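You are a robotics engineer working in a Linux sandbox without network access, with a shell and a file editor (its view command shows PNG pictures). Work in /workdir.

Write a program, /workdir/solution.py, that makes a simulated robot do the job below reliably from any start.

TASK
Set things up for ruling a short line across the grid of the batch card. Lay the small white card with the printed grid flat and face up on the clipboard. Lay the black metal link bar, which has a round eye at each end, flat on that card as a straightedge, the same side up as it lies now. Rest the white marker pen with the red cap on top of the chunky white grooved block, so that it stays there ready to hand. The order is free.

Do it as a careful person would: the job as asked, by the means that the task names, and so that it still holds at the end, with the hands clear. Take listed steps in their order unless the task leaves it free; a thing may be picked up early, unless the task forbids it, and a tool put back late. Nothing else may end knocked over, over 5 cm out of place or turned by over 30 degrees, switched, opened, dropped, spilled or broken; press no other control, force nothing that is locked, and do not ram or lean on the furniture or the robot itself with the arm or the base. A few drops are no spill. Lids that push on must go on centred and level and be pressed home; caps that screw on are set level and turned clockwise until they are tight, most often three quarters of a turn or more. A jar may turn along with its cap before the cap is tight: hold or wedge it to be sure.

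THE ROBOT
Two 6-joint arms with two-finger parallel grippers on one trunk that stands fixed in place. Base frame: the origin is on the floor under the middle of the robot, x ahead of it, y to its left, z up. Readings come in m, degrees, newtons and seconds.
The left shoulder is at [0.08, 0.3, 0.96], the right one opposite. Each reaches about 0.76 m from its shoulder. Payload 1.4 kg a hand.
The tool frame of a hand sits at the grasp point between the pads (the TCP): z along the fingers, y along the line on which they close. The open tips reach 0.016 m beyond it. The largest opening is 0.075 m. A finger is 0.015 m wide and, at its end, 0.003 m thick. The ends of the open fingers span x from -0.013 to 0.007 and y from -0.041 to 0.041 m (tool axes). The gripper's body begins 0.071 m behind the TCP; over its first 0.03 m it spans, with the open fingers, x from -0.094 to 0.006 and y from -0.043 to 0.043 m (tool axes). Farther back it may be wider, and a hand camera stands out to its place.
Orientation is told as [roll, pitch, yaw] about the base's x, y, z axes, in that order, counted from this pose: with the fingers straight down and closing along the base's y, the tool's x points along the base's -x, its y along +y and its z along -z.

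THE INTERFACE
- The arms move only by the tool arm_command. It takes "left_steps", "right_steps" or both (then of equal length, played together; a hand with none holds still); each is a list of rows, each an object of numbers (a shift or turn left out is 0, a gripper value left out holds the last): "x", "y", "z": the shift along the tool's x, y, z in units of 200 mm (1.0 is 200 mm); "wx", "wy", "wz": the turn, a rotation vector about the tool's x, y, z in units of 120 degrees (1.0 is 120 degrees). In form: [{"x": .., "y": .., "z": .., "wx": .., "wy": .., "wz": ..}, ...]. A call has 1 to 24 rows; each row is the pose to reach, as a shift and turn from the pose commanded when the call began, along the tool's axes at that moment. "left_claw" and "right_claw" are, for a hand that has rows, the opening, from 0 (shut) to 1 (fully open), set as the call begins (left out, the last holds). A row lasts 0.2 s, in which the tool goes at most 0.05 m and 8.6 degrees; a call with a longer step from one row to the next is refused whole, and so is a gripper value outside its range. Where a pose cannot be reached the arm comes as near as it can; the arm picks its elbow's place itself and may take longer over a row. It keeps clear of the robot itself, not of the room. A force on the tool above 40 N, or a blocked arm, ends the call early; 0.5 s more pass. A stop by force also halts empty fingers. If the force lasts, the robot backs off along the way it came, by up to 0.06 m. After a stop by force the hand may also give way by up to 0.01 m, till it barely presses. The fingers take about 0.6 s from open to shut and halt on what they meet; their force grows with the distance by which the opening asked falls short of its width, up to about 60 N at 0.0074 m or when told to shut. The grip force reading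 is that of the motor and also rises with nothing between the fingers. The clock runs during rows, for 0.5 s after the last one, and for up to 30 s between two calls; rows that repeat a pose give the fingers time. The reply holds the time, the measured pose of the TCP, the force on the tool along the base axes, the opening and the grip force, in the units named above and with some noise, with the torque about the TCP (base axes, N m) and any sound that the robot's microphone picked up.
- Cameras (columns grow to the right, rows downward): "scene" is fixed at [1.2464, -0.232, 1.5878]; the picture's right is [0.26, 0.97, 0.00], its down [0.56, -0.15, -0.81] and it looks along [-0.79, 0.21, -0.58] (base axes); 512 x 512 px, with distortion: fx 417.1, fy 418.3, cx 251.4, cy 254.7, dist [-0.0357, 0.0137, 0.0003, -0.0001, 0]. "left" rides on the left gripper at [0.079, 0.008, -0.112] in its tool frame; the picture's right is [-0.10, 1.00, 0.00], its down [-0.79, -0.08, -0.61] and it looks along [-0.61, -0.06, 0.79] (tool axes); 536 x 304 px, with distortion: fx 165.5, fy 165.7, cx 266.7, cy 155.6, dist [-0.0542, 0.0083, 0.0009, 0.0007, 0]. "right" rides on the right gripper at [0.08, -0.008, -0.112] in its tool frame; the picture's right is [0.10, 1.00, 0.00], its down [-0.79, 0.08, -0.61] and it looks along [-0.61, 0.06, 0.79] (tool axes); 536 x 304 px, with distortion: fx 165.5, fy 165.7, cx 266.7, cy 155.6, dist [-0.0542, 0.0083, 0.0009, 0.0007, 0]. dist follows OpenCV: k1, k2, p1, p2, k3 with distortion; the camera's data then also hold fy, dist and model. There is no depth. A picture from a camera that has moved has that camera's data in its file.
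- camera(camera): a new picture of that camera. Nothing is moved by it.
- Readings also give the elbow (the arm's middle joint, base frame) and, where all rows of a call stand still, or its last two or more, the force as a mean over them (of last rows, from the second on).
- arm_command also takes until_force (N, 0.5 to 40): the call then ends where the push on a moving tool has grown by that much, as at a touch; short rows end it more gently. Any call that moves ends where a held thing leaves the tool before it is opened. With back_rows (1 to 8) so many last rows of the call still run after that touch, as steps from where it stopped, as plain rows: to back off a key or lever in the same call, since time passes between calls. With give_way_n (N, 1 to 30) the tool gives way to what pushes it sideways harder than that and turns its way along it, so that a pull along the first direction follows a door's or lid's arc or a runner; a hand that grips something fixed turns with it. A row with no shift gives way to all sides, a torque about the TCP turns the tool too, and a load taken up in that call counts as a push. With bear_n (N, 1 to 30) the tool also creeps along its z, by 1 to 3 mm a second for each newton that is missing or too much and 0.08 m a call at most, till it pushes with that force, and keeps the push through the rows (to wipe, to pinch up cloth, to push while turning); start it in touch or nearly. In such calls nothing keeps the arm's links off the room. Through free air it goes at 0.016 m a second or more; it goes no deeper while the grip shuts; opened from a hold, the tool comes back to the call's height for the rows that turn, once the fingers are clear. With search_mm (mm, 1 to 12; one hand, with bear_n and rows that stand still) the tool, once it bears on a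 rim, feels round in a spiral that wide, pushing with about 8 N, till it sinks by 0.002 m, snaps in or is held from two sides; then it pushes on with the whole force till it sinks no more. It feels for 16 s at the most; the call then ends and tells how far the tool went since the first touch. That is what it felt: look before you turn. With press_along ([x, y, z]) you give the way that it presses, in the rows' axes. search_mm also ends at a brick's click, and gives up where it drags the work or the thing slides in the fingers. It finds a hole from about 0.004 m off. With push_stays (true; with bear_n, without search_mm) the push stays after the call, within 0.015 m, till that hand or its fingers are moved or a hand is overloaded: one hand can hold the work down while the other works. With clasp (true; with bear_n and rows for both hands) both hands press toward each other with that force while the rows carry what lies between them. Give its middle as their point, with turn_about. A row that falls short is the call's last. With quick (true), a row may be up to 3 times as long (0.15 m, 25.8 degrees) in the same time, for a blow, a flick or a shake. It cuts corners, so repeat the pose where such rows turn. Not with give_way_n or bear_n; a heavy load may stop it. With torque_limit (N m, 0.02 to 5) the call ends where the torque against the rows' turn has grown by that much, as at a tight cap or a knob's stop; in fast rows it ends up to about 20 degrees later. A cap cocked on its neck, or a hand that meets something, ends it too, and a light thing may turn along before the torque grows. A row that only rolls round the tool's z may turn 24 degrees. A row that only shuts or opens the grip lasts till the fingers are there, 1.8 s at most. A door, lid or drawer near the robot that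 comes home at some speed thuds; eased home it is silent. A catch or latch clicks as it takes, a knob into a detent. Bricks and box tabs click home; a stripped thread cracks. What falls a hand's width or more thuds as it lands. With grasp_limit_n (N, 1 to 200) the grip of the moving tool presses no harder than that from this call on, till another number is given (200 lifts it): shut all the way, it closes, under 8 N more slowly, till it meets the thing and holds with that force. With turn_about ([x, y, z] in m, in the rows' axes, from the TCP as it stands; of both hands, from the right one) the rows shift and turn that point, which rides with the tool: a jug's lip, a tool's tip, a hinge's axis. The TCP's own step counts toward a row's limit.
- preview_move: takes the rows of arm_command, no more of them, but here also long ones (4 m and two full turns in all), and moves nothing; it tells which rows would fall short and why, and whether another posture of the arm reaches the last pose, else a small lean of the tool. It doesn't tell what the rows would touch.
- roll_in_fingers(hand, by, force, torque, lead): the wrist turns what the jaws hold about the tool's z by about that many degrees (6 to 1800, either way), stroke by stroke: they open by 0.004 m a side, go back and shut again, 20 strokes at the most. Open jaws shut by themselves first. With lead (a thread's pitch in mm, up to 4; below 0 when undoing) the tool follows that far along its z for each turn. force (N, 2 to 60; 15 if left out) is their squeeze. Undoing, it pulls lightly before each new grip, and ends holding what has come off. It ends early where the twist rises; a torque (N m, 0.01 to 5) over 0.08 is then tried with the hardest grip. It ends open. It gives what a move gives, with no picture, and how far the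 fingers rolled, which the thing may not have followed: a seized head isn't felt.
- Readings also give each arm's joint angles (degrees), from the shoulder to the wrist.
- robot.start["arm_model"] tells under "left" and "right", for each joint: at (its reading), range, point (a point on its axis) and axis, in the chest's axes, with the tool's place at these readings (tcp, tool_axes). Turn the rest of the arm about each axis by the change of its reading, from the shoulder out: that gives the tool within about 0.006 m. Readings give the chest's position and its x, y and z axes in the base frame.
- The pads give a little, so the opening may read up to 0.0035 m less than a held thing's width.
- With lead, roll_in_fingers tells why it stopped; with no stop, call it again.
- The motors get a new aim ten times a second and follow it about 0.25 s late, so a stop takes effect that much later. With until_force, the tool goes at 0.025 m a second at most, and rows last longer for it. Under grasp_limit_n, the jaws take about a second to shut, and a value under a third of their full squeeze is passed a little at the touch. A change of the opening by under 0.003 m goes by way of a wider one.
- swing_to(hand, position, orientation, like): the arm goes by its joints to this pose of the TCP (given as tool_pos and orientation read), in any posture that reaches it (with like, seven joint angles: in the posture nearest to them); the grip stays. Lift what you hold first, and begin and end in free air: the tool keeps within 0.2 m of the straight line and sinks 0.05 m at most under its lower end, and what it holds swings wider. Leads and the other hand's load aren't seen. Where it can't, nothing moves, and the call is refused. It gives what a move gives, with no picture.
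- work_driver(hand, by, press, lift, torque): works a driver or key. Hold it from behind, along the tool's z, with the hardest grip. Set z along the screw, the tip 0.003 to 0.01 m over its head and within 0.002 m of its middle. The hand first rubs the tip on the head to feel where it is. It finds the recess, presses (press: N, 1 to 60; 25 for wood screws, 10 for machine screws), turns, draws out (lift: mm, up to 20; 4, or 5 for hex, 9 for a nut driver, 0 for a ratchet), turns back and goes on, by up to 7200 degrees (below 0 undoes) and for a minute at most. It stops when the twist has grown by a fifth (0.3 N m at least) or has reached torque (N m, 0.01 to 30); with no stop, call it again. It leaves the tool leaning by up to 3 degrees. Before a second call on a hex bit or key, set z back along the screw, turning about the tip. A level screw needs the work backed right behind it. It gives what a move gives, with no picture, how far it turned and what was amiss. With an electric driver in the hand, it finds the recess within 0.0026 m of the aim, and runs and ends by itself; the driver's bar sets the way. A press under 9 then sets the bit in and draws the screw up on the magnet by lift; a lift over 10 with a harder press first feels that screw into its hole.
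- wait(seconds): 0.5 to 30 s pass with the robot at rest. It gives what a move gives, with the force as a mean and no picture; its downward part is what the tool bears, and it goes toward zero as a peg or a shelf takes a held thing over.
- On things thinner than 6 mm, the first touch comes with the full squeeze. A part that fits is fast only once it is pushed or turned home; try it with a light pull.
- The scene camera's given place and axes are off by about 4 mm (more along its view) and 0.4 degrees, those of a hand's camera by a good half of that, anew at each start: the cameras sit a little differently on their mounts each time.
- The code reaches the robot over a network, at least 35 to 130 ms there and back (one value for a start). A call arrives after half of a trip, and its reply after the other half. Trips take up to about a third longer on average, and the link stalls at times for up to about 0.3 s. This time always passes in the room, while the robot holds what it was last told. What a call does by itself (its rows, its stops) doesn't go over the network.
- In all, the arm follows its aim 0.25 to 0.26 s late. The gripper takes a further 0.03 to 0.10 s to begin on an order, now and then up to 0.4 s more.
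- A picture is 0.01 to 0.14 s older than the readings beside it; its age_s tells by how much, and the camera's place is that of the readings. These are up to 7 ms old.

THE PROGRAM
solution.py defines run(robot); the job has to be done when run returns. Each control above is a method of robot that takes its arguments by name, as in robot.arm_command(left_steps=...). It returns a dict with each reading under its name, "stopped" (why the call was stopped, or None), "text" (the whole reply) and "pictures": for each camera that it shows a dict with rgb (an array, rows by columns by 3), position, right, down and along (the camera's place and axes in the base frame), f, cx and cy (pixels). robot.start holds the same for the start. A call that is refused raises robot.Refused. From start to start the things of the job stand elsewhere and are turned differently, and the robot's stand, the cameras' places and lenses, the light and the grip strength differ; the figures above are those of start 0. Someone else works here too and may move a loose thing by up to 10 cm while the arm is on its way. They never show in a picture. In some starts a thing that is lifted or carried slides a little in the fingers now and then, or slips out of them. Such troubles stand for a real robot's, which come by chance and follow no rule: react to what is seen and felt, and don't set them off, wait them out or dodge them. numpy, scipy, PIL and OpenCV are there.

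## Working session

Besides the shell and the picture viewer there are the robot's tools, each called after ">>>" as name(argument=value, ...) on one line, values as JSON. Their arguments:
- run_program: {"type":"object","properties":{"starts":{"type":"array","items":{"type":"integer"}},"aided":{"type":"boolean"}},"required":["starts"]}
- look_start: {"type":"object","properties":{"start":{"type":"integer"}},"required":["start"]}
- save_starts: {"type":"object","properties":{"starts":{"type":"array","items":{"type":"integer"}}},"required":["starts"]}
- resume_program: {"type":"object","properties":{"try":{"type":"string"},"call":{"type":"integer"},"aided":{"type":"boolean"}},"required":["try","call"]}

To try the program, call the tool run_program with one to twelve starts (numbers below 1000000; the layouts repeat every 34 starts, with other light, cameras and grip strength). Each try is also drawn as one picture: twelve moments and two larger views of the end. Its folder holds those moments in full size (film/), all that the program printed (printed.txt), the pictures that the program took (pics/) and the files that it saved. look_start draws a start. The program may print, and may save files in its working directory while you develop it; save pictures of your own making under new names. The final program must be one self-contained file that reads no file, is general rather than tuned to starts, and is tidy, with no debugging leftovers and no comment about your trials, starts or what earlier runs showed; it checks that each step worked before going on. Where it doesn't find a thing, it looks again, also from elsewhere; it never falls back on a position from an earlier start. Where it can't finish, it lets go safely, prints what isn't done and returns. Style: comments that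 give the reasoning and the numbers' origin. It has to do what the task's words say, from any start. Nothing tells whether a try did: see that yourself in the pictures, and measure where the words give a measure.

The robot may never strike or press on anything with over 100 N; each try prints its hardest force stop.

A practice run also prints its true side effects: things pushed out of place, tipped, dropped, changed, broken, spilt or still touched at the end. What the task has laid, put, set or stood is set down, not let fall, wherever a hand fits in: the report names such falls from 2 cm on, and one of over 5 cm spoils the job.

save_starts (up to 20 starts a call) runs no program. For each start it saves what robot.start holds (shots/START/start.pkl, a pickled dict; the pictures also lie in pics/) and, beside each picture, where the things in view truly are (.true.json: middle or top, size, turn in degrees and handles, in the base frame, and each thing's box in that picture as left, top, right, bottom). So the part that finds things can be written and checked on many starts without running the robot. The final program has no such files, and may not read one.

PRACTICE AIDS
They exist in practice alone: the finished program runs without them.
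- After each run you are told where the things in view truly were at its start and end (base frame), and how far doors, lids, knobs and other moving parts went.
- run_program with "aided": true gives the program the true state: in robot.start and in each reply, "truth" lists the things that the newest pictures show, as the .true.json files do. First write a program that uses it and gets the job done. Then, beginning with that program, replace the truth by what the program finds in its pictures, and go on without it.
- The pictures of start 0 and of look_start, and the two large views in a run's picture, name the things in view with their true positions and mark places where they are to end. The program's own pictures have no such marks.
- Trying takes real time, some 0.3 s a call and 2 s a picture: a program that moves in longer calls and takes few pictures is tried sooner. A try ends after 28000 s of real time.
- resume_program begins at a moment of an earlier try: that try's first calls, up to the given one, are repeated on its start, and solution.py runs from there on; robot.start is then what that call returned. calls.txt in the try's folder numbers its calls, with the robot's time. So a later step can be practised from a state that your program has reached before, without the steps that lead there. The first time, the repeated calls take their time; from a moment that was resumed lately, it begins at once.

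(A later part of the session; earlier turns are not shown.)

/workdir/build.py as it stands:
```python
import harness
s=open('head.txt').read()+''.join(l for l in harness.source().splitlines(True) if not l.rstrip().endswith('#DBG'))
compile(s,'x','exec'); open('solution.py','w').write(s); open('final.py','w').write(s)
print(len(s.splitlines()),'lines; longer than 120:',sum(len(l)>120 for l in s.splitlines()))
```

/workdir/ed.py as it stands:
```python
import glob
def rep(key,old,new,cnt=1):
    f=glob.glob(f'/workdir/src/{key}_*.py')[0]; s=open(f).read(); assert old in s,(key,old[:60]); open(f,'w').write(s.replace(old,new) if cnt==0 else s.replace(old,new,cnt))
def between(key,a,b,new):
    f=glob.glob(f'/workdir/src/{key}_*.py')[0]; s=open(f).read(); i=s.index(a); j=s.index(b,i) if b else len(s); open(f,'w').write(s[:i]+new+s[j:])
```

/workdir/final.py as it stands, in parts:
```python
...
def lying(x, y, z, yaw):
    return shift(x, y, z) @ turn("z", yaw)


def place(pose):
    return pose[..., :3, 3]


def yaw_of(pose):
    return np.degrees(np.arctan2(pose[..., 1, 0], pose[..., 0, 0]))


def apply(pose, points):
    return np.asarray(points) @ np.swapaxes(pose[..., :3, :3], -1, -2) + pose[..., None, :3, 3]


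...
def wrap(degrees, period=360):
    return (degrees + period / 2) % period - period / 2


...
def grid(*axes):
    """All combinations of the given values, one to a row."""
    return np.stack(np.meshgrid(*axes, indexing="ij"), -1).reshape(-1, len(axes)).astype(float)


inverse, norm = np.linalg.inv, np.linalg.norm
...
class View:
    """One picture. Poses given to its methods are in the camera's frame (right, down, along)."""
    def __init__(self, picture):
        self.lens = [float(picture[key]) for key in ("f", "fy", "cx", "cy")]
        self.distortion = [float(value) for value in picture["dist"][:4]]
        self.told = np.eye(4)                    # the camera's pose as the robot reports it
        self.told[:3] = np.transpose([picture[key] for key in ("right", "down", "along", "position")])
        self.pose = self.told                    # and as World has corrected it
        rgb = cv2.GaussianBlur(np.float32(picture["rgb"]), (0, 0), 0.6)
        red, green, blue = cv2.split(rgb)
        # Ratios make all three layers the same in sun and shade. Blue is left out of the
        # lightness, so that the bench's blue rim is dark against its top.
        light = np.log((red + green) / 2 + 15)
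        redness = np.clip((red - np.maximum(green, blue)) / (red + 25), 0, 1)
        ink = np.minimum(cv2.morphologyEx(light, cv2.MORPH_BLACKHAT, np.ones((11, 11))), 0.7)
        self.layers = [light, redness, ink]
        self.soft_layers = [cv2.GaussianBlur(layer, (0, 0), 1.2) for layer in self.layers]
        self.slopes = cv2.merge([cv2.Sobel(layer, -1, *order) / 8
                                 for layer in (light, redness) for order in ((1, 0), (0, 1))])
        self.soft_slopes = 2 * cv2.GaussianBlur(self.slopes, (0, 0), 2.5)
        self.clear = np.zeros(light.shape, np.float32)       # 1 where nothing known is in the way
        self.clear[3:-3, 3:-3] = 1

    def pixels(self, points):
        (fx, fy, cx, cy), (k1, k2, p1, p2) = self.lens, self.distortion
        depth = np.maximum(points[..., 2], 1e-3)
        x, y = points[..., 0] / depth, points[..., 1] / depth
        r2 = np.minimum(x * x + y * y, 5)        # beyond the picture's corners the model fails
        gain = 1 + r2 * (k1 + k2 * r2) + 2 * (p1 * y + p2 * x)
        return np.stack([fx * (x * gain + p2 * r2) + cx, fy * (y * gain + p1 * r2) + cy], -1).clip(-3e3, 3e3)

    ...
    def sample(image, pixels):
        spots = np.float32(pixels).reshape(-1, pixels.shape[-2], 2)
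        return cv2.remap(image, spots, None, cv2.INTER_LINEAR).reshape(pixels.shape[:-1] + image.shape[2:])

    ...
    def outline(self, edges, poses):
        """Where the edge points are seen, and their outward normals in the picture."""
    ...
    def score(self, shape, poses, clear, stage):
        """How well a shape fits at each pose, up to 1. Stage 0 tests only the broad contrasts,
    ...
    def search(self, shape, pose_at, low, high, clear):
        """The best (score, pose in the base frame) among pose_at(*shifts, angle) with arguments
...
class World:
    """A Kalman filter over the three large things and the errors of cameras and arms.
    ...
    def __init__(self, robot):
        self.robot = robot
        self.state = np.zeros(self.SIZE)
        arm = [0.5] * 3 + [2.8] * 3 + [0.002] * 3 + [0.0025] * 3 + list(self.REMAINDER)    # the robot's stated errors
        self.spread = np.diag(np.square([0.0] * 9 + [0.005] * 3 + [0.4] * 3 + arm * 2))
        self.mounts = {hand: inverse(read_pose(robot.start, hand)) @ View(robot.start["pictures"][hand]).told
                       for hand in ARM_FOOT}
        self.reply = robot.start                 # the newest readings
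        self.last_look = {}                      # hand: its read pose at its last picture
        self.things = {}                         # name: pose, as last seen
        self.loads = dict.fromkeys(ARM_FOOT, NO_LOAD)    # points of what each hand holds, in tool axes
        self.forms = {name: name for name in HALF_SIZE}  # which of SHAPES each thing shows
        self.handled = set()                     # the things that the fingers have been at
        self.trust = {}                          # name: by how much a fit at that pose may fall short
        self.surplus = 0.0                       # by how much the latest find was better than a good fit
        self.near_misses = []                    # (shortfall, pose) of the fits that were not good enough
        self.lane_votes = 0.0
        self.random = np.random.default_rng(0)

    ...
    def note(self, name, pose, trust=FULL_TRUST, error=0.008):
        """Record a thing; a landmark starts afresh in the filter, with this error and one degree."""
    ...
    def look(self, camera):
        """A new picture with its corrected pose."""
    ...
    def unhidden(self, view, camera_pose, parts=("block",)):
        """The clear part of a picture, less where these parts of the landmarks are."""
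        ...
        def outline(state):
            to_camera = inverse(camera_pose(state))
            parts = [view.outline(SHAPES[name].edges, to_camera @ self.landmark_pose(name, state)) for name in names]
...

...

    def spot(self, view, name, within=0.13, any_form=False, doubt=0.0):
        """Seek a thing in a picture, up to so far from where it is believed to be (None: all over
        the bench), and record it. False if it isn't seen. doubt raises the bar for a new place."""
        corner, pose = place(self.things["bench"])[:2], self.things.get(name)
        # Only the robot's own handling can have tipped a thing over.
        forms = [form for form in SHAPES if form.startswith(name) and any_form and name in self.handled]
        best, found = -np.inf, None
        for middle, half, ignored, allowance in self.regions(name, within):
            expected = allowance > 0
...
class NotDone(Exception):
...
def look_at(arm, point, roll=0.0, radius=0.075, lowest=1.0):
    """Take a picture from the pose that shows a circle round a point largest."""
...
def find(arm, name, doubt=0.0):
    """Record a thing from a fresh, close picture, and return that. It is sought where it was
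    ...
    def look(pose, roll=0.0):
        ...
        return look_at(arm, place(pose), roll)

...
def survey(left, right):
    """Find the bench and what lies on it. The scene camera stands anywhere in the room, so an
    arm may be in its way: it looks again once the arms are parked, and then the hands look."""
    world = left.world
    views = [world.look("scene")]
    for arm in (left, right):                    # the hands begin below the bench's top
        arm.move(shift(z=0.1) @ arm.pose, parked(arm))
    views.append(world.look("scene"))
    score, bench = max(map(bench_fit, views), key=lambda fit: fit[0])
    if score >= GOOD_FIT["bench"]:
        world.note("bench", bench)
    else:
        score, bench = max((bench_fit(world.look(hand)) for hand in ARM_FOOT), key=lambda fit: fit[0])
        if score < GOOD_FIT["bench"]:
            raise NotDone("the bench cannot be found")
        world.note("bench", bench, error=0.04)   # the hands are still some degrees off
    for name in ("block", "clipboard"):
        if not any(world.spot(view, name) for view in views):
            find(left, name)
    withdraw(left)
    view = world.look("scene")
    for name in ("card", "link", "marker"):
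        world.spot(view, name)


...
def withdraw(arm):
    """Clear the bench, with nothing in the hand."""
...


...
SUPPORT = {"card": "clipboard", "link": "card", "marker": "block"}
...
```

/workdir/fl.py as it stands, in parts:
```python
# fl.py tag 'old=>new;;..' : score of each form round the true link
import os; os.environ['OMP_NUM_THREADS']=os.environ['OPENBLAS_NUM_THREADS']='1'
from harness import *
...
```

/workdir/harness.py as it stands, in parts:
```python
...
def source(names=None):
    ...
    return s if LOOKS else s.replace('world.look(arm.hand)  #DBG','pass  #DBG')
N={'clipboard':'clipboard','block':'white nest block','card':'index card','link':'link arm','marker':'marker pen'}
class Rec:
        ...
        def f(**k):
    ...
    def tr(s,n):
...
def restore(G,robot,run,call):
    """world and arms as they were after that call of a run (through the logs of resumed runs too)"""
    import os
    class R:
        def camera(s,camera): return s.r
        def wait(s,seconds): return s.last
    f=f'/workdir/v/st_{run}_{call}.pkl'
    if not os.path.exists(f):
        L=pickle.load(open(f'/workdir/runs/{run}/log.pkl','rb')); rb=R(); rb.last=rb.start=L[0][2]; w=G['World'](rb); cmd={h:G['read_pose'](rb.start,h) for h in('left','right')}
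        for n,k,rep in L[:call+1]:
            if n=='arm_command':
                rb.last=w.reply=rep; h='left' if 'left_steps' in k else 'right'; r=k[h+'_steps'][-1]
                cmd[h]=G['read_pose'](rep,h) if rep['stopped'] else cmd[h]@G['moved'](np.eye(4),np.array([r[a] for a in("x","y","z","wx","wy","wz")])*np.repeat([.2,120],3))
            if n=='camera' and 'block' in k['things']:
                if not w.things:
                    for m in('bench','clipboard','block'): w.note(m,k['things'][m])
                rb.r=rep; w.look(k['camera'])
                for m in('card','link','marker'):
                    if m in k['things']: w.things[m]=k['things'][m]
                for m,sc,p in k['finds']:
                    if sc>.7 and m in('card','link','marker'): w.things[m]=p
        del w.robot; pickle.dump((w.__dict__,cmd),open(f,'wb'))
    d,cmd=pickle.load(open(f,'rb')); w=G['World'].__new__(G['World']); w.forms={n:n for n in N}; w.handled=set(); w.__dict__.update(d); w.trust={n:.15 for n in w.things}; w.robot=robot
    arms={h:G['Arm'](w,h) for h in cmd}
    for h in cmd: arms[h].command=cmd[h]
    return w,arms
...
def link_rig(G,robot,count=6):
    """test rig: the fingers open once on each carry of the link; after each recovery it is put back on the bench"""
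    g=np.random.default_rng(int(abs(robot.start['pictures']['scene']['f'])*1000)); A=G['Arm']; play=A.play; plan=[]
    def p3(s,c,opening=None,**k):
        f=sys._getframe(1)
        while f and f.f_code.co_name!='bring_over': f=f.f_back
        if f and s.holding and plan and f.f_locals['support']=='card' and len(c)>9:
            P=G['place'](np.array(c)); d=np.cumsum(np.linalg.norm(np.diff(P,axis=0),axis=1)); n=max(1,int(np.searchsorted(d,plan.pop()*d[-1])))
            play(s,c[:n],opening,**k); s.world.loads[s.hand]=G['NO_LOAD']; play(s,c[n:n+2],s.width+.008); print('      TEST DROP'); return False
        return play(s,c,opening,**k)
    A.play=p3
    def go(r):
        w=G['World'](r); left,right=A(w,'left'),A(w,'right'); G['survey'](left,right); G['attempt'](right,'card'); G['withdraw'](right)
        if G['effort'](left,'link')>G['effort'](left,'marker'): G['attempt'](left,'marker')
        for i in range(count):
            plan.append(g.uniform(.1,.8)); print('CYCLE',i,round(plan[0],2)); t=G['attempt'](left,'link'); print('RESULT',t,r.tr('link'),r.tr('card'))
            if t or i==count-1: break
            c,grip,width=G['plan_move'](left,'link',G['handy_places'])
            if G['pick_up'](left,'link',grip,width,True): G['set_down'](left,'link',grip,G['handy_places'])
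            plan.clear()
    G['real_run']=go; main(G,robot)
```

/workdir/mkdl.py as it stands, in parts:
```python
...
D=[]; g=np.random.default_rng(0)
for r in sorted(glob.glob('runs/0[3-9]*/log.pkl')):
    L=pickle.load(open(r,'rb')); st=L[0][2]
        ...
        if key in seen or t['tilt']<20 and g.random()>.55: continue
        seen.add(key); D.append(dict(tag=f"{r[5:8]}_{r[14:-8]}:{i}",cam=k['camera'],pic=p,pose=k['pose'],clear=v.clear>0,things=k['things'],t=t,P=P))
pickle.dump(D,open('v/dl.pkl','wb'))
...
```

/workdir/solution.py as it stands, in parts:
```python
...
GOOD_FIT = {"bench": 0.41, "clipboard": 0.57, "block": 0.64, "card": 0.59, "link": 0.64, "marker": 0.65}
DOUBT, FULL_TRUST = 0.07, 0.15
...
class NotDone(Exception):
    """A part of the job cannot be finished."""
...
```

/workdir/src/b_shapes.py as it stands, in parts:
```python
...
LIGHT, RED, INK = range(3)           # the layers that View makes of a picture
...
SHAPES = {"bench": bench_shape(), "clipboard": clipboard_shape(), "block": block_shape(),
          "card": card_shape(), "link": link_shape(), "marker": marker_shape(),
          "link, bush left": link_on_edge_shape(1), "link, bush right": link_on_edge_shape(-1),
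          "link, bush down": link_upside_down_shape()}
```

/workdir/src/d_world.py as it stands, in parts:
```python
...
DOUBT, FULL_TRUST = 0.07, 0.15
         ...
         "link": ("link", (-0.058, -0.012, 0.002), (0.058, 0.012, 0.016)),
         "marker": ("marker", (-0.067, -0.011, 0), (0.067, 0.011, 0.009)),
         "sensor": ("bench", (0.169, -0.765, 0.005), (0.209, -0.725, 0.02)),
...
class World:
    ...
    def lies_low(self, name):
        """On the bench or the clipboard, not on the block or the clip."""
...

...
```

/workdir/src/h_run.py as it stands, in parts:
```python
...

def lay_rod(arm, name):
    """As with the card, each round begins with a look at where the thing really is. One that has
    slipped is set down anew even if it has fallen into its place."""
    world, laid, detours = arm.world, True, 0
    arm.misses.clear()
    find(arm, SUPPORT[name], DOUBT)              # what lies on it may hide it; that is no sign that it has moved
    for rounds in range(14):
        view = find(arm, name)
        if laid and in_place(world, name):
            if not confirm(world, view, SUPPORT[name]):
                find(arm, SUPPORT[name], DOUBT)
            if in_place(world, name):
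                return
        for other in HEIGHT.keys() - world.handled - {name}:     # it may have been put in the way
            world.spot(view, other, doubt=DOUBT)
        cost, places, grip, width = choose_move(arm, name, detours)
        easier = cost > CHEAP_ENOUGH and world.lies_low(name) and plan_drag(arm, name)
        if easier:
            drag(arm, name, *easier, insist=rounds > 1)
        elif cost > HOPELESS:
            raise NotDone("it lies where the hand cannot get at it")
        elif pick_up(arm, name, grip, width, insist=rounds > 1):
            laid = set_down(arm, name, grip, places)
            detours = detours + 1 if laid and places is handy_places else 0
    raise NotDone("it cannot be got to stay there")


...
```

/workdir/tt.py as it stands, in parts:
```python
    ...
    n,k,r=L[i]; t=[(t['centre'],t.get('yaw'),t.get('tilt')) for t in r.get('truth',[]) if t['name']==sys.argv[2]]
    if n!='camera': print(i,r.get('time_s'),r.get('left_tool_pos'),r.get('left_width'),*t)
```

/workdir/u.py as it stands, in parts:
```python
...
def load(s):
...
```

```bash
cd /workdir && B='shape.contrast(LIGHT, arc(43, 8, 25.3)[1::2], black, 1.0)'
echo hole; ONLY=0 python fl.py h1 "$B=>$B; shape.contrast(LIGHT, arc(43, 8, 25.3)[1::2], [(43, 0, 25.3)], 0.1, broad=False)"
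echo ink; ONLY=0 python fl.py h2 "$B=>$B; shape.contrast(INK, grid([41.5,44.5],[-1.5,1.5], 25.3), arc(43, 8, 25.3)[1::2], 0.08, broad=False)"
echo full; ONLY=0 python fl.py h3 "black, 1.0)=>black, 1.5)"
```

```text
hole
scene upright 55 [0.58, 0.71, 0.83]
upright 372 [0.46, 0.54, 0.65, 0.81] lead [-0.12, -0.11, -0.07, 0.02, 0.09]
edge 68 as upright [0.55, 0.63, 0.72] edge [0.54, 0.68, 0.77] down [0.52, 0.65, 0.76] upright lead [-0.12, -0.01, 0.03] read [ 4 12  2 10 40]
lean 16 as upright [0.53, 0.63, 0.67] edge [0.55, 0.63, 0.75] down [0.51, 0.64, 0.79] upright lead [-0.12, -0.06, -0.03] read [ 0  1  0  5 10]
down 23 as upright [0.6, 0.61, 0.67] edge [0.64, 0.67, 0.72] down [0.65, 0.73, 0.8] upright lead [-0.13, -0.07, 0.08] read [ 1  0  0 13  9]
ink
scene upright 55 [0.58, 0.71, 0.83]
upright 372 [0.47, 0.54, 0.66, 0.8] lead [-0.14, -0.11, -0.05, 0.02, 0.09]
edge 68 as upright [0.54, 0.63, 0.71] edge [0.54, 0.68, 0.77] down [0.52, 0.65, 0.76] upright lead [-0.14, -0.03, 0.01] read [ 3 12  2 11 40]
lean 16 as upright [0.52, 0.62, 0.67] edge [0.55, 0.63, 0.75] down [0.51, 0.64, 0.79] upright lead [-0.13, -0.05, -0.04] read [ 0  1  0  5 10]
down 23 as upright [0.62, 0.66, 0.67] edge [0.64, 0.67, 0.72] down [0.65, 0.73, 0.8] upright lead [-0.11, -0.03, 0.07] read [ 4  0  0 12  7]
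full
scene upright 55 [0.57, 0.71, 0.82]
upright 372 [0.49, 0.56, 0.68, 0.79] lead [-0.12, -0.08, -0.03, 0.02, 0.08]
edge 68 as upright [0.56, 0.63, 0.7] edge [0.54, 0.68, 0.77] down [0.52, 0.65, 0.76] upright lead [-0.11, -0.01, 0.05] read [ 3 12  2 10 41]
lean 16 as upright [0.54, 0.64, 0.66] edge [0.55, 0.63, 0.75] down [0.51, 0.64, 0.79] upright lead [-0.1, -0.03, -0.0] read [ 0  1  0  5 10]
down 23 as upright [0.65, 0.67, 0.68] edge [0.64, 0.67, 0.72] down [0.65, 0.73, 0.8] upright lead [-0.08, -0.02, 0.06] read [ 7  0  0 12  4]
```

```bash
cd /workdir && cat > fl2.py <<'E'
from harness import *
exec(source('abcd'))
D=pickle.load(open('v/dl.pkl','rb'))
tilt=np.array([d['t']['tilt'] for d in D]); z=np.array([d['t']['centre'][2] for d in D])
wide=np.array([d['cam']=='left' and d['clear'][170:200,245:290].mean()>.98 and place(d['pose'])[2]>1.02 for d in D])
on=np.array([(abs(apply(inverse(d['things']['clipboard']),[d['t']['centre']])[0,:2])<(.1,.11)).all() for d in D])
q=lambda x,p:np.percentile(x,p).round(2).tolist()
for tag in sys.argv[1:]:
    R=np.load(f'v/fl_{tag}.npy'); read=np.c_[R-[.64,.71,.71,.71],0*tilt].argmax(1); print(tag)
    for o in(1,0):
        for nm,m in(('up',tilt<20),('tipped',tilt>60)):
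            m=m&wide&(on==o)&(z<.9245); print('  ',['bench','board'][o],nm,m.sum(),np.bincount(read[m],minlength=5),q(R[m,0],[0,5,50,95,100]),[D[i]['tag'] for i in np.flatnonzero(m&((read==0) if nm!='up' else (read%4>0)))][:5])
E
python fl2.py base h1
```

```text
base
   board up 9 [9 0 0 0 0] [0.82, 0.82, 0.83, 0.85, 0.85] []Traceback (most recent call last):
  File "/workdir/fl2.py", line 12, in <module>
    m=m&wide&(on==o)&(z<.9245); print('  ',['bench','board'][o],nm,m.sum(),np.bincount(read[m],minlength=5),q(R[m,0],[0,5,50,95,100]),[D[i]['tag'] for i in np.flatnonzero(m&((read==0) if nm!='up' else (read%4>0)))][:5])
                                                                                                            ~^^^^^^^^^^^^^^^^^^^^^^^^
  File "/workdir/fl2.py", line 7, in <lambda>
    q=lambda x,p:np.percentile(x,p).round(2).tolist()
                 ~~~~~~~~~~~~~^^^^^
    return _quantile_unchecked(
        a, q, axis, out, overwrite_input, method, keepdims, weights)
    return _ureduce(a,
                    func=_quantile_ureduce_func,
    ...<5 lines>...
                    overwrite_input=overwrite_input,
                    method=method)
    r = func(a, **kwargs)
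    result = _quantile(arr,
                       quantiles=q,
    ...<2 lines>...
                       out=out,
                       weights=wgt)
    slices_having_nans = np.isnan(arr[-1, ...])
                                  ~~~^^^^^^^^^
IndexError: index -1 is out of bounds for axis 0 with size 0
```

```bash
cd /workdir && sed -i "s/^wide=.*/wide=np.array([d['cam']=='left' and place(d['pose'])[2]>1.005 for d in D]); print(np.percentile([place(d['pose'])[2] for d in D],[5,25,50,75]).round(3).tolist())/" fl2.py && python fl2.py base h1
```

```text
[0.972, 1.002, 1.027, 1.061]
base
   board up 114 [108   0   0   0   6] [0.54, 0.64, 0.82, 0.86, 0.87] []
   board tipped 34 [ 4  6  1 12 11] [0.51, 0.54, 0.6, 0.69, 0.72] ['033_47:157', '033_47:168', '033_47:194', '049_1032:128']
   bench up 142 [138   0   0   0   4] [0.51, 0.68, 0.83, 0.88, 0.9] []
   bench tipped 34 [ 6  0  1  8 19] [0.41, 0.43, 0.61, 0.68, 0.69] ['058_1152:113', '058_1152:131', '058_1152:134', '058_1152:147', '058_1152:164']
h1
   board up 114 [107   0   1   0   6] [0.54, 0.62, 0.82, 0.86, 0.87] ['050_1044:521']
   board tipped 34 [ 3  6  1 12 12] [0.47, 0.48, 0.58, 0.69, 0.72] ['033_47:157', '033_47:168', '033_47:194']
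   bench up 142 [137   0   0   0   5] [0.46, 0.65, 0.83, 0.88, 0.91] []
   bench tipped 34 [ 2  0  1 11 20] [0.43, 0.43, 0.55, 0.64, 0.67] ['058_1149:109', '058_1152:113']
```

```bash
cd /workdir && cat >> fl2.py <<'E'
R=np.load('v/fl_base.npy'); read=np.c_[R-[.64,.71,.71,.71],0*tilt].argmax(1)
m=wide&(tilt>60)&(read%4==0); seen={}
for i in np.flatnonzero(m): seen.setdefault(tuple(np.round(np.array(D[i]['t']['centre'])/.02)),[]).append(i)
I=[i for v in seen.values() for i in v[:2]]; ims=[]
for i in I[:28]:
    d=D[i]; v=View(d['pic']); u=v.pixels(apply(inverse(d['pose']),[d['t']['centre']]))[0]
    im=cv2.resize(cv2.getRectSubPix(np.asarray(d['pic']['rgb']),(130,130),tuple(u.tolist())),(200,200),interpolation=cv2.INTER_CUBIC); im=np.ascontiguousarray(im[::-1,::-1,::-1])
    cv2.putText(im,f"{d['tag']} t{d['t']['tilt']}",(2,12),0,.4,(0,255,255),1); cv2.putText(im,' '.join(f'{s*100:.0f}' for s in R[i]),(2,195),0,.45,(0,255,0),1); ims.append(im)
while len(ims)%7: ims.append(0*ims[0])
cv2.imwrite('v/a.png',np.vstack([np.hstack(ims[i:i+7]) for i in range(0,len(ims),7)]))
E
python fl2.py base >/dev/null
```

```text
(no output)
```

View /workdir/v/a.png

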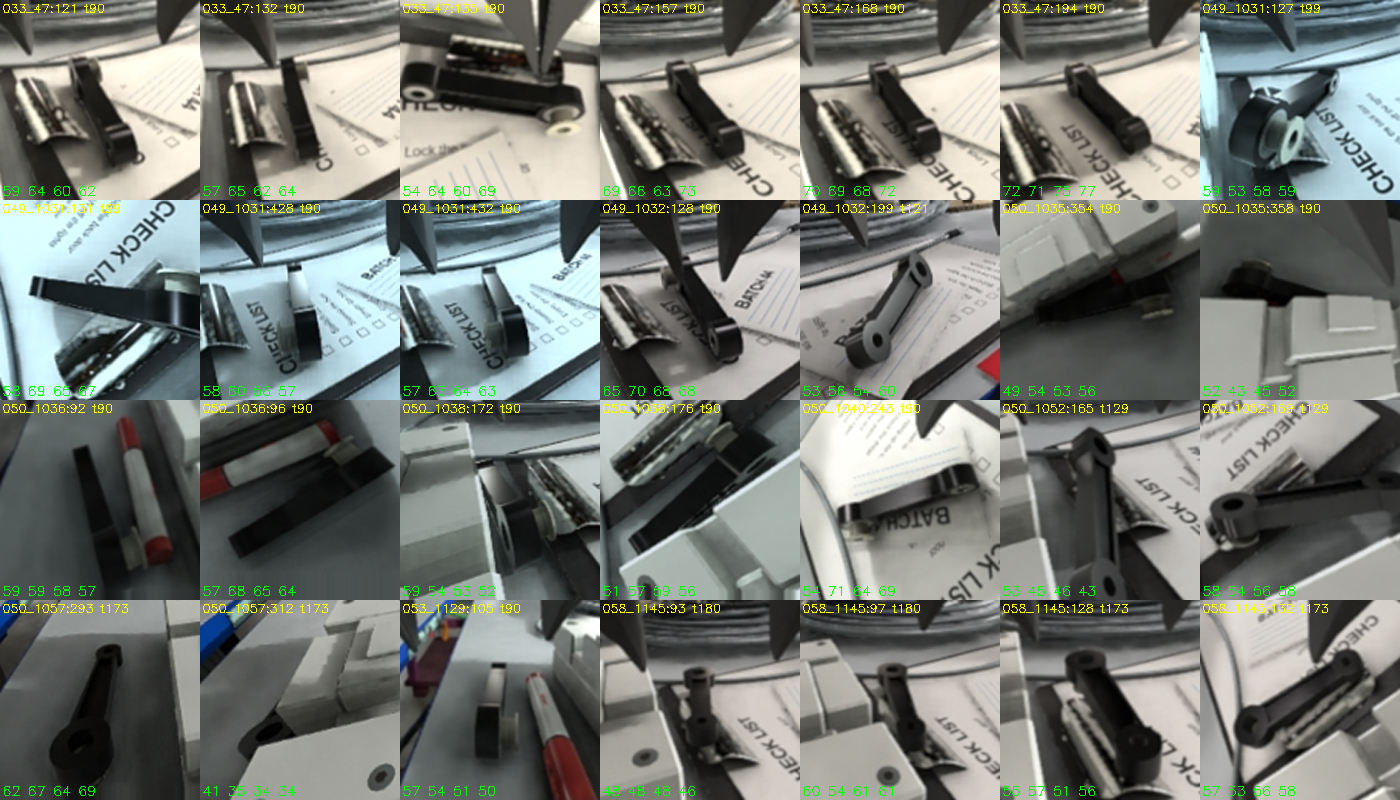

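```bash
cd /workdir && cat > fp.py <<'E'
from harness import *
exec(source('abcd'))
F=[]; TR=[]
for r in sorted(glob.glob('runs/04[7-9]*/log.pkl')+glob.glob('runs/05*/log.pkl')):
    L=pickle.load(open(r,'rb')); T={}; first=None; seen=set(); todo=[]
    if r[5:8] in('054','055'): continue
    for i,(n,k,rep) in enumerate(L):
        T.update({t['name']:t for t in rep.get('truth',[])})
        if n!='camera': continue
        if k['camera']=='scene' and 'clipboard' in k['things']:
            v=View(rep['pictures']['scene']); v.pose=k['pose']; first=first or v
            for d in todo:
                if 'dark' not in d and norm(np.subtract(T['link arm']['centre'],d['c']))<.004:
                    px=v.pixels(apply(inverse(v.pose)@d['P'],grid(np.linspace(-.045,.045,10),0,.012))); d['dark']=np.median(v.sample(first.layers[0]-v.layers[0],px))
        for m,s,P in k['finds']:
            if ',' in m and s>.58 and first and 'link arm' in {t['name'] for t in rep.get('truth',[])}:
                key=tuple(np.round(place(P)/.01))
                if key in seen: continue
                seen.add(key); e=norm(place(P)[:2]-T['link arm']['centre'][:2]); v=View(rep['pictures'][k['camera']])
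                old=first.score(SHAPES[m],(inverse(first.pose)@P)[None],first.clear,1)[0]
                d=dict(tag=f"{r[14:-8]}:{i}",s=s,old=old,P=P,c=T['link arm']['centre'],cam=k['camera']); todo.append(d)
                if e>.035:
                    px=v.outline(SHAPES[m].edges,inverse(k['pose'])@P)[0]; c=px.mean(0); H=int(max(30,abs(px-c).max()*1.6)); im=cv2.resize(cv2.getRectSubPix(np.asarray(rep['pictures'][k['camera']]['rgb']),(2*H,2*H),tuple(c.tolist())),(150,150),interpolation=cv2.INTER_CUBIC)
                    for q in px: cv2.circle(im,tuple(np.int32((q-c)/H*75+75).tolist()),0,(255,255,0),-1)
                    d['im']=np.ascontiguousarray(im[::-1,::-1,::-1] if k['camera']!='scene' else im[...,::-1]); F.append(d)
                elif e<.02: TR.append(d)
for nm,X in(('true',TR),('false',F)):
    print(nm,len(X),'hand',sum(d['cam']!='scene' for d in X))
    for k in('s','old','dark'): print('  ',k,np.percentile([d[k] for d in X if k in d],[0,10,25,50,75,90,100]).round(2).tolist())
F.sort(key=lambda d:-d['s']); ims=[]
for d in F[:36]: cv2.putText(d['im'],f"{d['cam'][0]} {d['s']:.2f} {d['old']:.2f} {d.get('dark',9):.2f}",(2,12),0,.42,(0,255,0),1); ims.append(d['im'])
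while len(ims)%9: ims.append(0*ims[0])
cv2.imwrite('v/a.png',np.vstack([np.hstack(ims[i:i+9]) for i in range(0,len(ims),9)]))
E
python fp.py
```

```text
true 56 hand 49
   s [0.58, 0.61, 0.65, 0.69, 0.76, 0.78, 0.83]
   old [-0.02, 0.0, 0.02, 0.04, 0.08, 0.2, 0.42]
   dark [0.14, 0.63, 0.97, 1.37, 1.6, 1.79, 2.02]
false 75 hand 55
   s [0.58, 0.6, 0.61, 0.64, 0.67, 0.71, 0.74]
   old [0.01, 0.04, 0.08, 0.25, 0.5, 0.62, 0.7]
   dark [-0.61, -0.01, 0.0, 0.01, 0.06, 0.51, 2.13]
```

View /workdir/v/a.png

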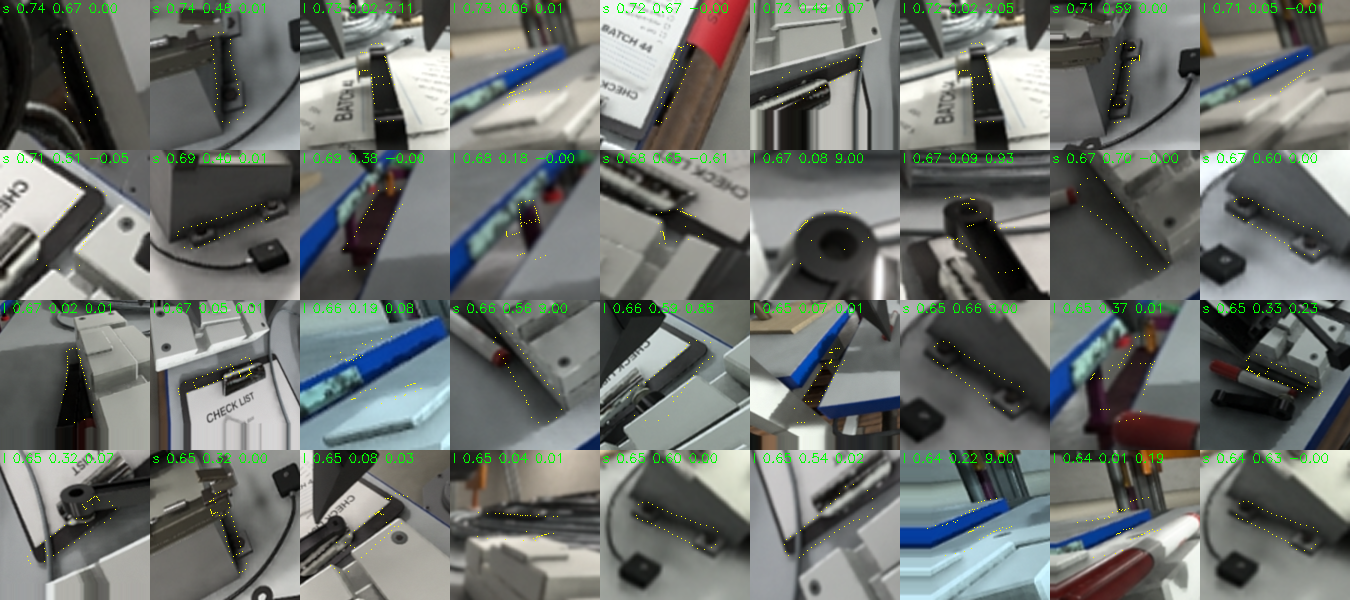

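```bash
cd /workdir && cp -r src v/src_bak6 && cp final.py v/final_058.py && grep -n "def spot" -A52 src/d_world.py | grep -n "DBG"; grep -n "DBG" src/*.py | cut -c1-140; grep -n "def find" -B1 src/*.py; grep -n "def survey" src/*.py
```

```text
8:314-        self.tried = []  #DBG
17:323-                self.tried.append((score, candidate, form))  #DBG
27:333-                    self.last_score = self.tried[-1]  #DBG
30:336-        self.last_score = self.last_score if found else max(self.tried + [(0, pose, name)], key=lambda t: t[0])  #DBG
src/d_world.py:162:        view.fit = 0.0  #DBG
src/d_world.py:243:        view.fit = fit  #DBG
src/d_world.py:314:        self.tried = []  #DBG
src/d_world.py:323:                self.tried.append((score, candidate, form))  #DBG
src/d_world.py:333:                    self.last_score = self.tried[-1]  #DBG
src/d_world.py:336:        self.last_score = self.last_score if found else max(self.tried + [(0, pose, name)], key=lambda t: t[0])  #DBG
src/f_job.py:205:    print("press", swerve[merit.argmax()], tilt[merit.argmax()], roll[merit.argmax()], merit.max().round(3))  #DBG
src/f_job.py:279:    print("pinch", heading[best], tilt[best], roll[best], turned[best], round(cost[best], 1), "goal", place(goals[best]) * 
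src/f_job.py:297:    world.look(arm.hand)  #DBG
src/f_job.py:332:    world.look(arm.hand)  #DBG
src/f_job.py:339:    world.look(arm.hand)  #DBG
src/f_job.py:341:    world.look(arm.hand)  #DBG
src/g_rods.py:126:            print("  drag", along, course, length, round(least, 1), PRESSES[cost.argmin()], place(track[-1]) * 1000, yaw_o
src/h_run.py:10:    print("pick", arm.world.forms[name], round(cost, 1), places.__name__, place(grip) * 1000, np.degrees(np.arcsin(grip[2, 1
src/h_run.py:36:        world.look(arm.hand)  #DBG
src/h_run.py:64:    world.look(arm.hand)  #DBG
src/h_run.py:105:            world.look(arm.hand)  #DBG
src/f_job.py-40-
src/f_job.py:41:def find(arm, name, doubt=0.0):
src/f_job.py:93:def survey(left, right):
```

```bash
cd /workdir && python - <<'E'
from ed import *
rep('c','''        self.lens = [float''','''        self.picture = picture
        self.lens = [float''')
rep('c','''    def pixels(self, points):''','''    def darker_than(self, ground):
        """The same view with only what is darker than this light layer, on plain white."""
        grey = 270 * np.exp(np.minimum(self.layers[LIGHT] - ground, 0)) - 15
        view = View({**self.picture, "rgb": cv2.merge([grey] * 3)})
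        view.pose = self.pose
        return view

    def pixels(self, points):''')
rep('d','''        self.lane_votes = 0.0
''','''        self.background = None                   # the scene's lightness at the start, without the link
        self.lane_votes = 0.0
''')
rep('d','''    def spot(self, view, name,''','''    def trace_link(self):
        """A fallen link may lie any way up, and then looks like many a border or shadow. But it is
        the one dark bar, under 25 pixels wide, that the scene camera did not see at the start."""
        view, (x, y, _) = self.look("scene"), place(self.things["bench"])
        surroundings = cv2.morphologyEx(view.layers[LIGHT], cv2.MORPH_CLOSE, np.ones((25, 25)))
        score, pose = view.darker_than(np.minimum(surroundings, self.background)).search(
            SHAPES["link, bush down"], partial(self.resting, "link"), (x, y - 0.6, 0), (x + 0.3, y, 355), view.clear)
        self.traced = score, pose  #DBG
        print("      trace", round(score, 2), place(pose) * 1000, round(yaw_of(pose)))  #DBG
        if score > 0.45:
            self.note("link", pose)

    def spot(self, view, name,''')
rep('f','''        world.spot(view, name)


def calibrate''','''        world.spot(view, name)
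    world.background = np.where(world.unhidden(view, view.pose, ["link"]), view.layers[LIGHT], np.inf)


def calibrate''')
E
cat > tr.py <<'E'
import os,io,contextlib; os.environ['OMP_NUM_THREADS']=os.environ['OPENBLAS_NUM_THREADS']='1'
from harness import *
S=source('abcd')
for c in filter(None,sys.argv[1].split(';;')):
    a,b=c.split('=>'); assert a in S,a; S=S.replace(a,b)
exec(S); cv2.setNumThreads(1)
from multiprocessing import Pool
def one(r):
    L=pickle.load(open(r,'rb')); T={}; w=World.__new__(World); w.trust={}; w.background=None; out=[]; seen=set(); last=L[0][2]
    for i,(n,k,rep) in enumerate(L):
        T.update({t['name']:t for t in rep.get('truth',[])})
        if n=='arm_command': last=rep
        if n=='camera' and k['camera']=='scene' and 'clipboard' in k['things']:
            v=View(rep['pictures']['scene']); v.pose=k['pose']; w.things=dict(k['things']); t=T.get('link arm')
            if not t: continue
            if w.background is None:
                w.things['link']=lying(*t['centre'][:2],.9,t['yaw']); w.background=np.where(w.unhidden(v,v.pose,["link"]),v.layers[LIGHT],np.inf); continue
            key=tuple(np.round(np.array(t['centre'])/.01))
            if last['left_tool_pos'][0]>.36 or key in seen or (i<70 and hash(r)%4): continue
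            seen.add(key); w.look=lambda c:v
            with contextlib.redirect_stdout(io.StringIO()):
                w.trace_link(); s,p=w.traced
                u=v.pixels(apply(inverse(v.pose)@lying(*t['centre'],t['yaw']),grid([-.07,.07],[-.026,.026],[-.02,.02]))); m=cv2.fillConvexPoly(np.zeros(v.clear.shape,np.uint8),cv2.convexHull(np.int32(u)),1)
                bg=w.background; w.background=np.where(m,0,bg); w.trace_link(); w.background=bg
            out.append((f'{r[14:-8]}:{i}',t['tilt'],s,norm(place(p)[:2]-t['centre'][:2])*1000,wrap(yaw_of(p)-t['yaw'],180),w.traced[0]))
    return out
with Pool(2) as p: X=sum(p.map(one,[r for r in sorted(glob.glob('runs/0[3-9]*/log.pkl')) if r[5:8] not in('054','055','030','031','032','035')],1),[])
print(*[f'{a} t{b} {s:.2f} e{e:.0f}/{y:.0f} f{f:.2f} |' for a,b,s,e,y,f in X if b>20 or e>15 or f>.45 or s<.55])
U=np.array([x[2:] for x in X if x[1]<=20]); print('upright',len(U),np.percentile(abs(U),[0,10,50,90,100],axis=0).round(2).T.tolist())
E
time PYTHONHASHSEED=1 python tr.py ''
```

```text
48:138 t34 0.44 e30/-17 f0.33 | 48:256 t31 0.82 e14/-17 f0.56 | 52:89 t0 0.79 e10/0 f0.66 | 52:237 t11 0.55 e27/-40 f0.34 | 223:82 t0 0.68 e69/-39 f0.26 | 223:120 t0 0.81 e12/-6 f0.48 | 1014:52 t0 0.79 e16/-6 f0.46 | 1021:115 t0 0.81 e10/-8 f0.69 | 1022:143 t0 0.84 e4/4 f0.50 | 1025:58 t0 0.78 e4/-2 f0.59 | 1030:147 t90 0.44 e338/42 f0.44 | 1031:137 t99 0.59 e7/-8 f0.37 | 1033:178 t39 0.72 e12/0 f0.26 | 1034:107 t0 0.44 e427/-71 f0.44 | 1035:382 t90 0.64 e15/-31 f0.42 | 1036:102 t90 0.74 e5/2 f0.52 | 1040:79 t0 0.73 e6/-7 f0.64 | 1040:437 t0 0.83 e11/-5 f0.48 | 1052:175 t129 0.53 e3/9 f0.26 | 1108:126 t0 0.70 e496/-76 f0.70 | 1110:106 t0 0.85 e7/-10 f0.71 | 1108:98 t0 0.70 e497/-76 f0.70 | 1119:105 t0 0.82 e6/-4 f0.53 | 1040:75 t0 0.73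 e7/-7 f0.67 | 1125:116 t1 0.80 e17/-10 f0.49 | 1131:76 t0 0.82 e107/-35 f0.30 | 1145:138 t173 0.87 e2/0 f0.35 | 1149:103 t90 0.74 e12/-3 f0.35 | 1152:71 t0 0.76 e422/33 f0.76 |
upright 43 [[0.44, 0.69, 0.79, 0.84, 0.88], [1.35, 4.39, 9.87, 99.71, 497.06], [0.34, 1.17, 5.79, 37.97, 76.3], [0.04, 0.28, 0.4, 0.69, 0.76]]
real	1m21.320s
user	2m33.306s
sys	0m1.826s
```

```bash
cd /workdir && cat > tr2.py <<'E'
from harness import *
exec(source('abcd'))
ims=[]
for a in sys.argv[1:]:
    s,c=a.split(':')
    for r in sorted(glob.glob(f'runs/0[3-9]*_start{s}/log.pkl')):
        L=pickle.load(open(r,'rb'))
        if len(L)>int(c) and L[int(c)][1].get('camera')=='scene': break
    w=World.__new__(World); w.trust={}; n,k,rep=next(e for e in L if e[0]=='camera' and e[1]['camera']=='scene' and 'clipboard' in e[1]['things'])
    v=View(rep['pictures']['scene']); v.pose=k['pose']; w.things=dict(k['things']); t={t['name']:t for t in rep['truth']}.get('link arm')
    if t: w.things['link']=lying(*t['centre'][:2],.9,t['yaw'])
    w.background=np.where(w.unhidden(v,v.pose,["link"]),v.layers[LIGHT],np.inf)
    n,k,rep=L[int(c)]; v=View(rep['pictures']['scene']); v.pose=k['pose']; w.things=dict(k['things']); w.look=lambda c:v; dt=v.darker_than; got=[]
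    v.darker_than=lambda g:got.append(dt(g)) or got[0]; w.trace_link()
    u=v.pixels(apply(inverse(v.pose)@w.things['bench'],[(.13,-.33,0)]))[0]; two=[]
    for im in(v.picture['rgb'],got[0].picture['rgb']):
        im=np.uint8(np.clip(im,0,255)).copy(); cv2.circle(im,tuple(np.int32(v.pixels(place(inverse(v.pose)@w.traced[1]))).tolist()),9,(255,0,255),1)
        two.append(cv2.resize(cv2.getRectSubPix(im,(330,330),tuple(u.tolist())),(235,235),interpolation=cv2.INTER_AREA))
    ims.append(np.vstack(two))
cv2.imwrite('v/a.png',np.hstack(ims)[...,::-1])
E
python tr2.py 1108:126 1152:71 1021:115 1040:79 1131:76 223:82 >/dev/null
```

```text
(no output)
```

View /workdir/v/a.png

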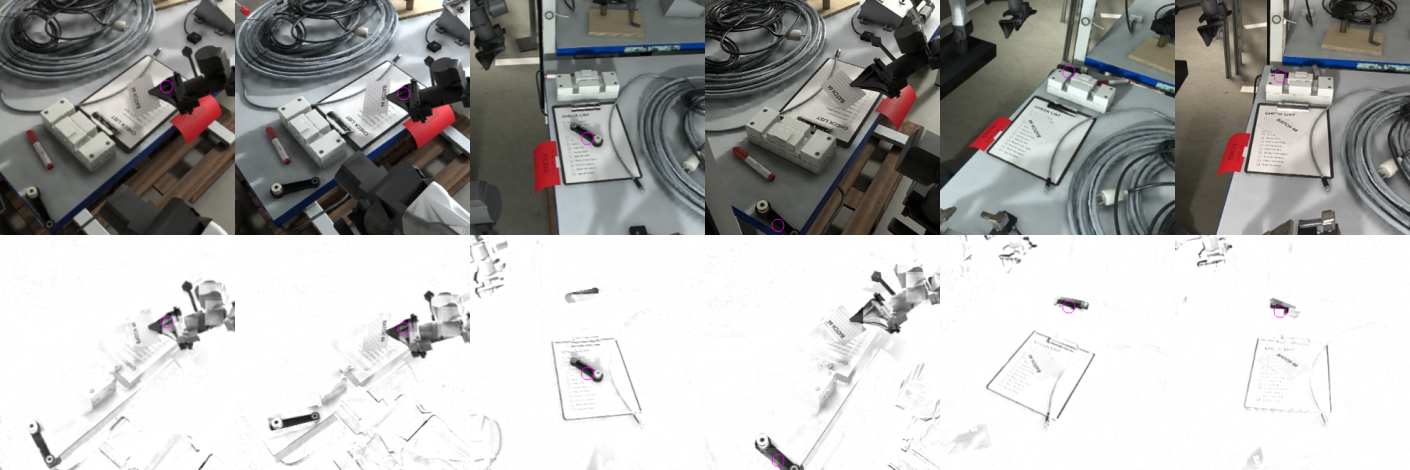

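```bash
cd /workdir && python - <<'E'
from ed import *
between('d','    def trace_link(self):','    def spot(self, view, name,','')
s=open('src/d_world.py').read().rstrip('\n')
s+='''

    def trace_link(self):
        """A fallen link may lie any way up, and then looks like many a border or shadow. But it is
        the one dark bar, under 25 pixels wide, that the scene camera did not see at the start."""
        view, (x, y, _) = self.look("scene"), place(self.things["bench"])
        surroundings = cv2.morphologyEx(view.layers[LIGHT], cv2.MORPH_CLOSE, np.ones((25, 25)))
        score, pose = view.darker_than(np.minimum(surroundings, self.background)).search(
            SHAPES["link, bush down"], partial(self.resting, "link"), (x, y - 0.6, 0), (x + 0.3, y, 355), view.clear)
        self.traced = score, pose  #DBG
        print("      trace", round(score, 2), place(pose) * 1000, round(yaw_of(pose)))  #DBG
        found = score > 0.5                      # the border of a nudged clipboard reaches about 0.45
        if found:
            self.note("link", pose)
        return found

    def tell_link_side(self, views):
        """Which way up the link lies: each view rates each form close round its known place.
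        Tipping a link that lies well would do harm, so that form gets a slight lead."""
        middle, hiding = place(self.things["link"])[:2], ["block"] if self.lies_low("link") else []
        low, high = np.c_[[middle - 0.015, middle + 0.015], (0, 355)]
        fits = {form: [view.search(SHAPES[form], partial(self.resting, "link"), low, high,
                                   self.unhidden(view, view.pose, hiding)) for view in views]
                for form in SHAPES if form.startswith("link")}
        form = max(fits, key=lambda form: np.mean([score for score, _ in fits[form]]) + 0.02 * (form == "link"))
        print("      side", form, [[int(100 * f[0]) for f in v] for v in fits.values()], self.robot.tr("link"))  #DBG
        self.forms["link"] = form
        self.note("link", max(fits[form], key=lambda fit: fit[0])[1])

'''
open('src/d_world.py','w').write(s)
rep('f','''    world.background = np.where(world.unhidden(view, view.pose, ["link"]), view.layers[LIGHT], np.inf)''','''    world.background = np.where(world.unhidden(view, view.pose, ["link's foot"]), view.layers[LIGHT], np.inf)''')
rep('d','''         "marker": ("marker", (-0.067''','''         "link's foot": ("link", (-0.055, -0.007, 0), (0.055, 0.007, 0.006)),
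         "marker": ("marker", (-0.067''')
rep('h','''def lay_rod(arm, name):''','''def find_link(arm):
    """Like find. A link that has been handled may have fallen and tipped, so unless it clearly
    shows its bush on top, it is looked at from three sides."""
    world = arm.world
    if "link" not in world.handled:
        return find(arm, "link")
    try:
        view = find(arm, "link")
        if world.forms["link"] == "link" and world.surplus > 0.1:
            return view
    except NotDone:
        withdraw(arm)
        if not world.trace_link():
            raise
    views = [look_at(arm, place(world.things["link"]), roll) for roll in (90, -90, 0)]
    world.tell_link_side(views)
    return views[-1]


def find_support(arm, name):
    """A thing hides much of its support. If that shows nowhere else, it is still underneath."""
    things = arm.world.things
    try:
        find(arm, SUPPORT[name], DOUBT)
    except NotDone:
        if name not in things or norm(place(things[name] - things[SUPPORT[name]])[:2]) > 0.06:
            raise


def lay_rod(arm, name):''')
rep('h','''    find(arm, SUPPORT[name], DOUBT)              # what lies on it may hide it; that is no sign that it has moved
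''','''    find_support(arm, name)
''')
rep('h','''        view = find(arm, name)
''','''        view = find_link(arm) if name == "link" else find(arm, name)
''')
rep('h','''                find(arm, SUPPORT[name], DOUBT)
            if in_place''','''                find_support(arm, name)
            if in_place''')
E
tail -c 300 v/src_bak6/d_world.py | cat -A | tail -3; head -3 src/e_*.py | cut -c1-50; python build.py; sed -i "s/\[\"link\"\]),v.layers/[\"link's foot\"]),v.layers/; s/if last\['left_tool_pos'\]\[0\]>.36/if max(last['left_tool_pos'][0],last['right_tool_pos'][0])>.36/" tr.py; PYTHONHASHSEED=1 python tr.py ''; cat devlink.py
```

```text
            return unmoved$
        self.note(name, candidate, trust)$
        return True$

# ------------------------------------------------
# Moving an arm
1795 lines; longer than 120: 0
48:138 t34 0.44 e30/-17 f0.33 | 48:256 t31 0.82 e14/-17 f0.56 | 52:237 t11 0.55 e27/-40 f0.34 | 223:82 t0 0.72 e68/-40 f0.26 | 223:120 t0 0.81 e12/-6 f0.47 | 1022:143 t0 0.84 e4/4 f0.60 | 1030:147 t90 0.39 e339/41 f0.39 | 1031:137 t99 0.59 e7/-8 f0.37 | 1033:178 t39 0.72 e12/0 f0.26 | 1034:107 t0 0.35 e441/-61 f0.35 | 1035:382 t90 0.64 e15/-31 f0.42 | 1036:102 t90 0.74 e5/2 f0.52 | 1040:437 t0 0.83 e11/-5 f0.48 | 1052:175 t129 0.53 e3/9 f0.26 | 1102:106 t0 0.80 e16/7 f0.44 | 1110:106 t0 0.85 e7/-10 f0.49 | 1116:109 t0 0.83 e5/7 f0.49 | 1117:166 t0 0.78 e6/6 f0.65 | 1119:105 t0 0.82 e6/-4 f0.53 | 1117:163 t0 0.81 e6/5 f0.64 | 1125:116 t1 0.80 e17/-10 f0.39 | 1131:76 t0 0.86 e108/-35 f0.30 | 1131:127 t0 0.81 e13/-5 f0.49 | 1117:108 t0 0.80 e6/4 f0.65 | 1145:138 t173 0.87 e2/0 f0.35 | 1149:103 t90 0.75 e12/-3 f0.35 |
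upright 33 [[0.35, 0.75, 0.8, 0.85, 0.88], [1.35, 3.69, 8.83, 25.24, 440.66], [0.19, 0.7, 4.91, 29.98, 61.17], [0.02, 0.19, 0.39, 0.59, 0.65]]
import sys; sys.path.insert(0,'/workdir')
import harness
open('all.py','w').write(harness.source())
exec(compile(harness.source(),'all.py','exec')); harness.instrument(globals())
def run(robot): harness.link_rig(globals(),robot)
```

```bash
cd /workdir && python - <<'E'
from ed import *
between('d','''        score, pose = view.darker_than(''','''        self.traced =''','''        news = view.darker_than(np.minimum(surroundings, self.background))
        score, pose = news.search(SHAPES["link, bush down"], partial(self.resting, "link"), (x, y - 0.6, 0),
                                  (x + 0.3, y, 355), self.unhidden(view, view.pose, ["marker"]))
''')
rep('d','''        self.forms["link"] = form
        self.note("link", max(fits[form], key=lambda fit: fit[0])[1])
''','''        score, pose = max(fits[form], key=lambda fit: fit[0])
        self.forms["link"] = form
        self.note("link", pose)
        return score > GOOD_FIT["link"] - FULL_TRUST
''')
rep('d','''        """Which way up the link lies: each view rates each form close round its known place.
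        Tipping a link that lies well would do harm, so that form gets a slight lead."""''','''        """Record which way up the link lies; False if it is not there. Each view rates each form close
        round its place. Tipping a link that lies well would do harm, so that form gets a slight lead."""''')
rep('h','''    world.tell_link_side(views)
''','''    if not world.tell_link_side(views):
        raise NotDone("the link cannot be found")
''')
E
python build.py; cp devlink.py solution.py
```

```text
1799 lines; longer than 120: 0
```

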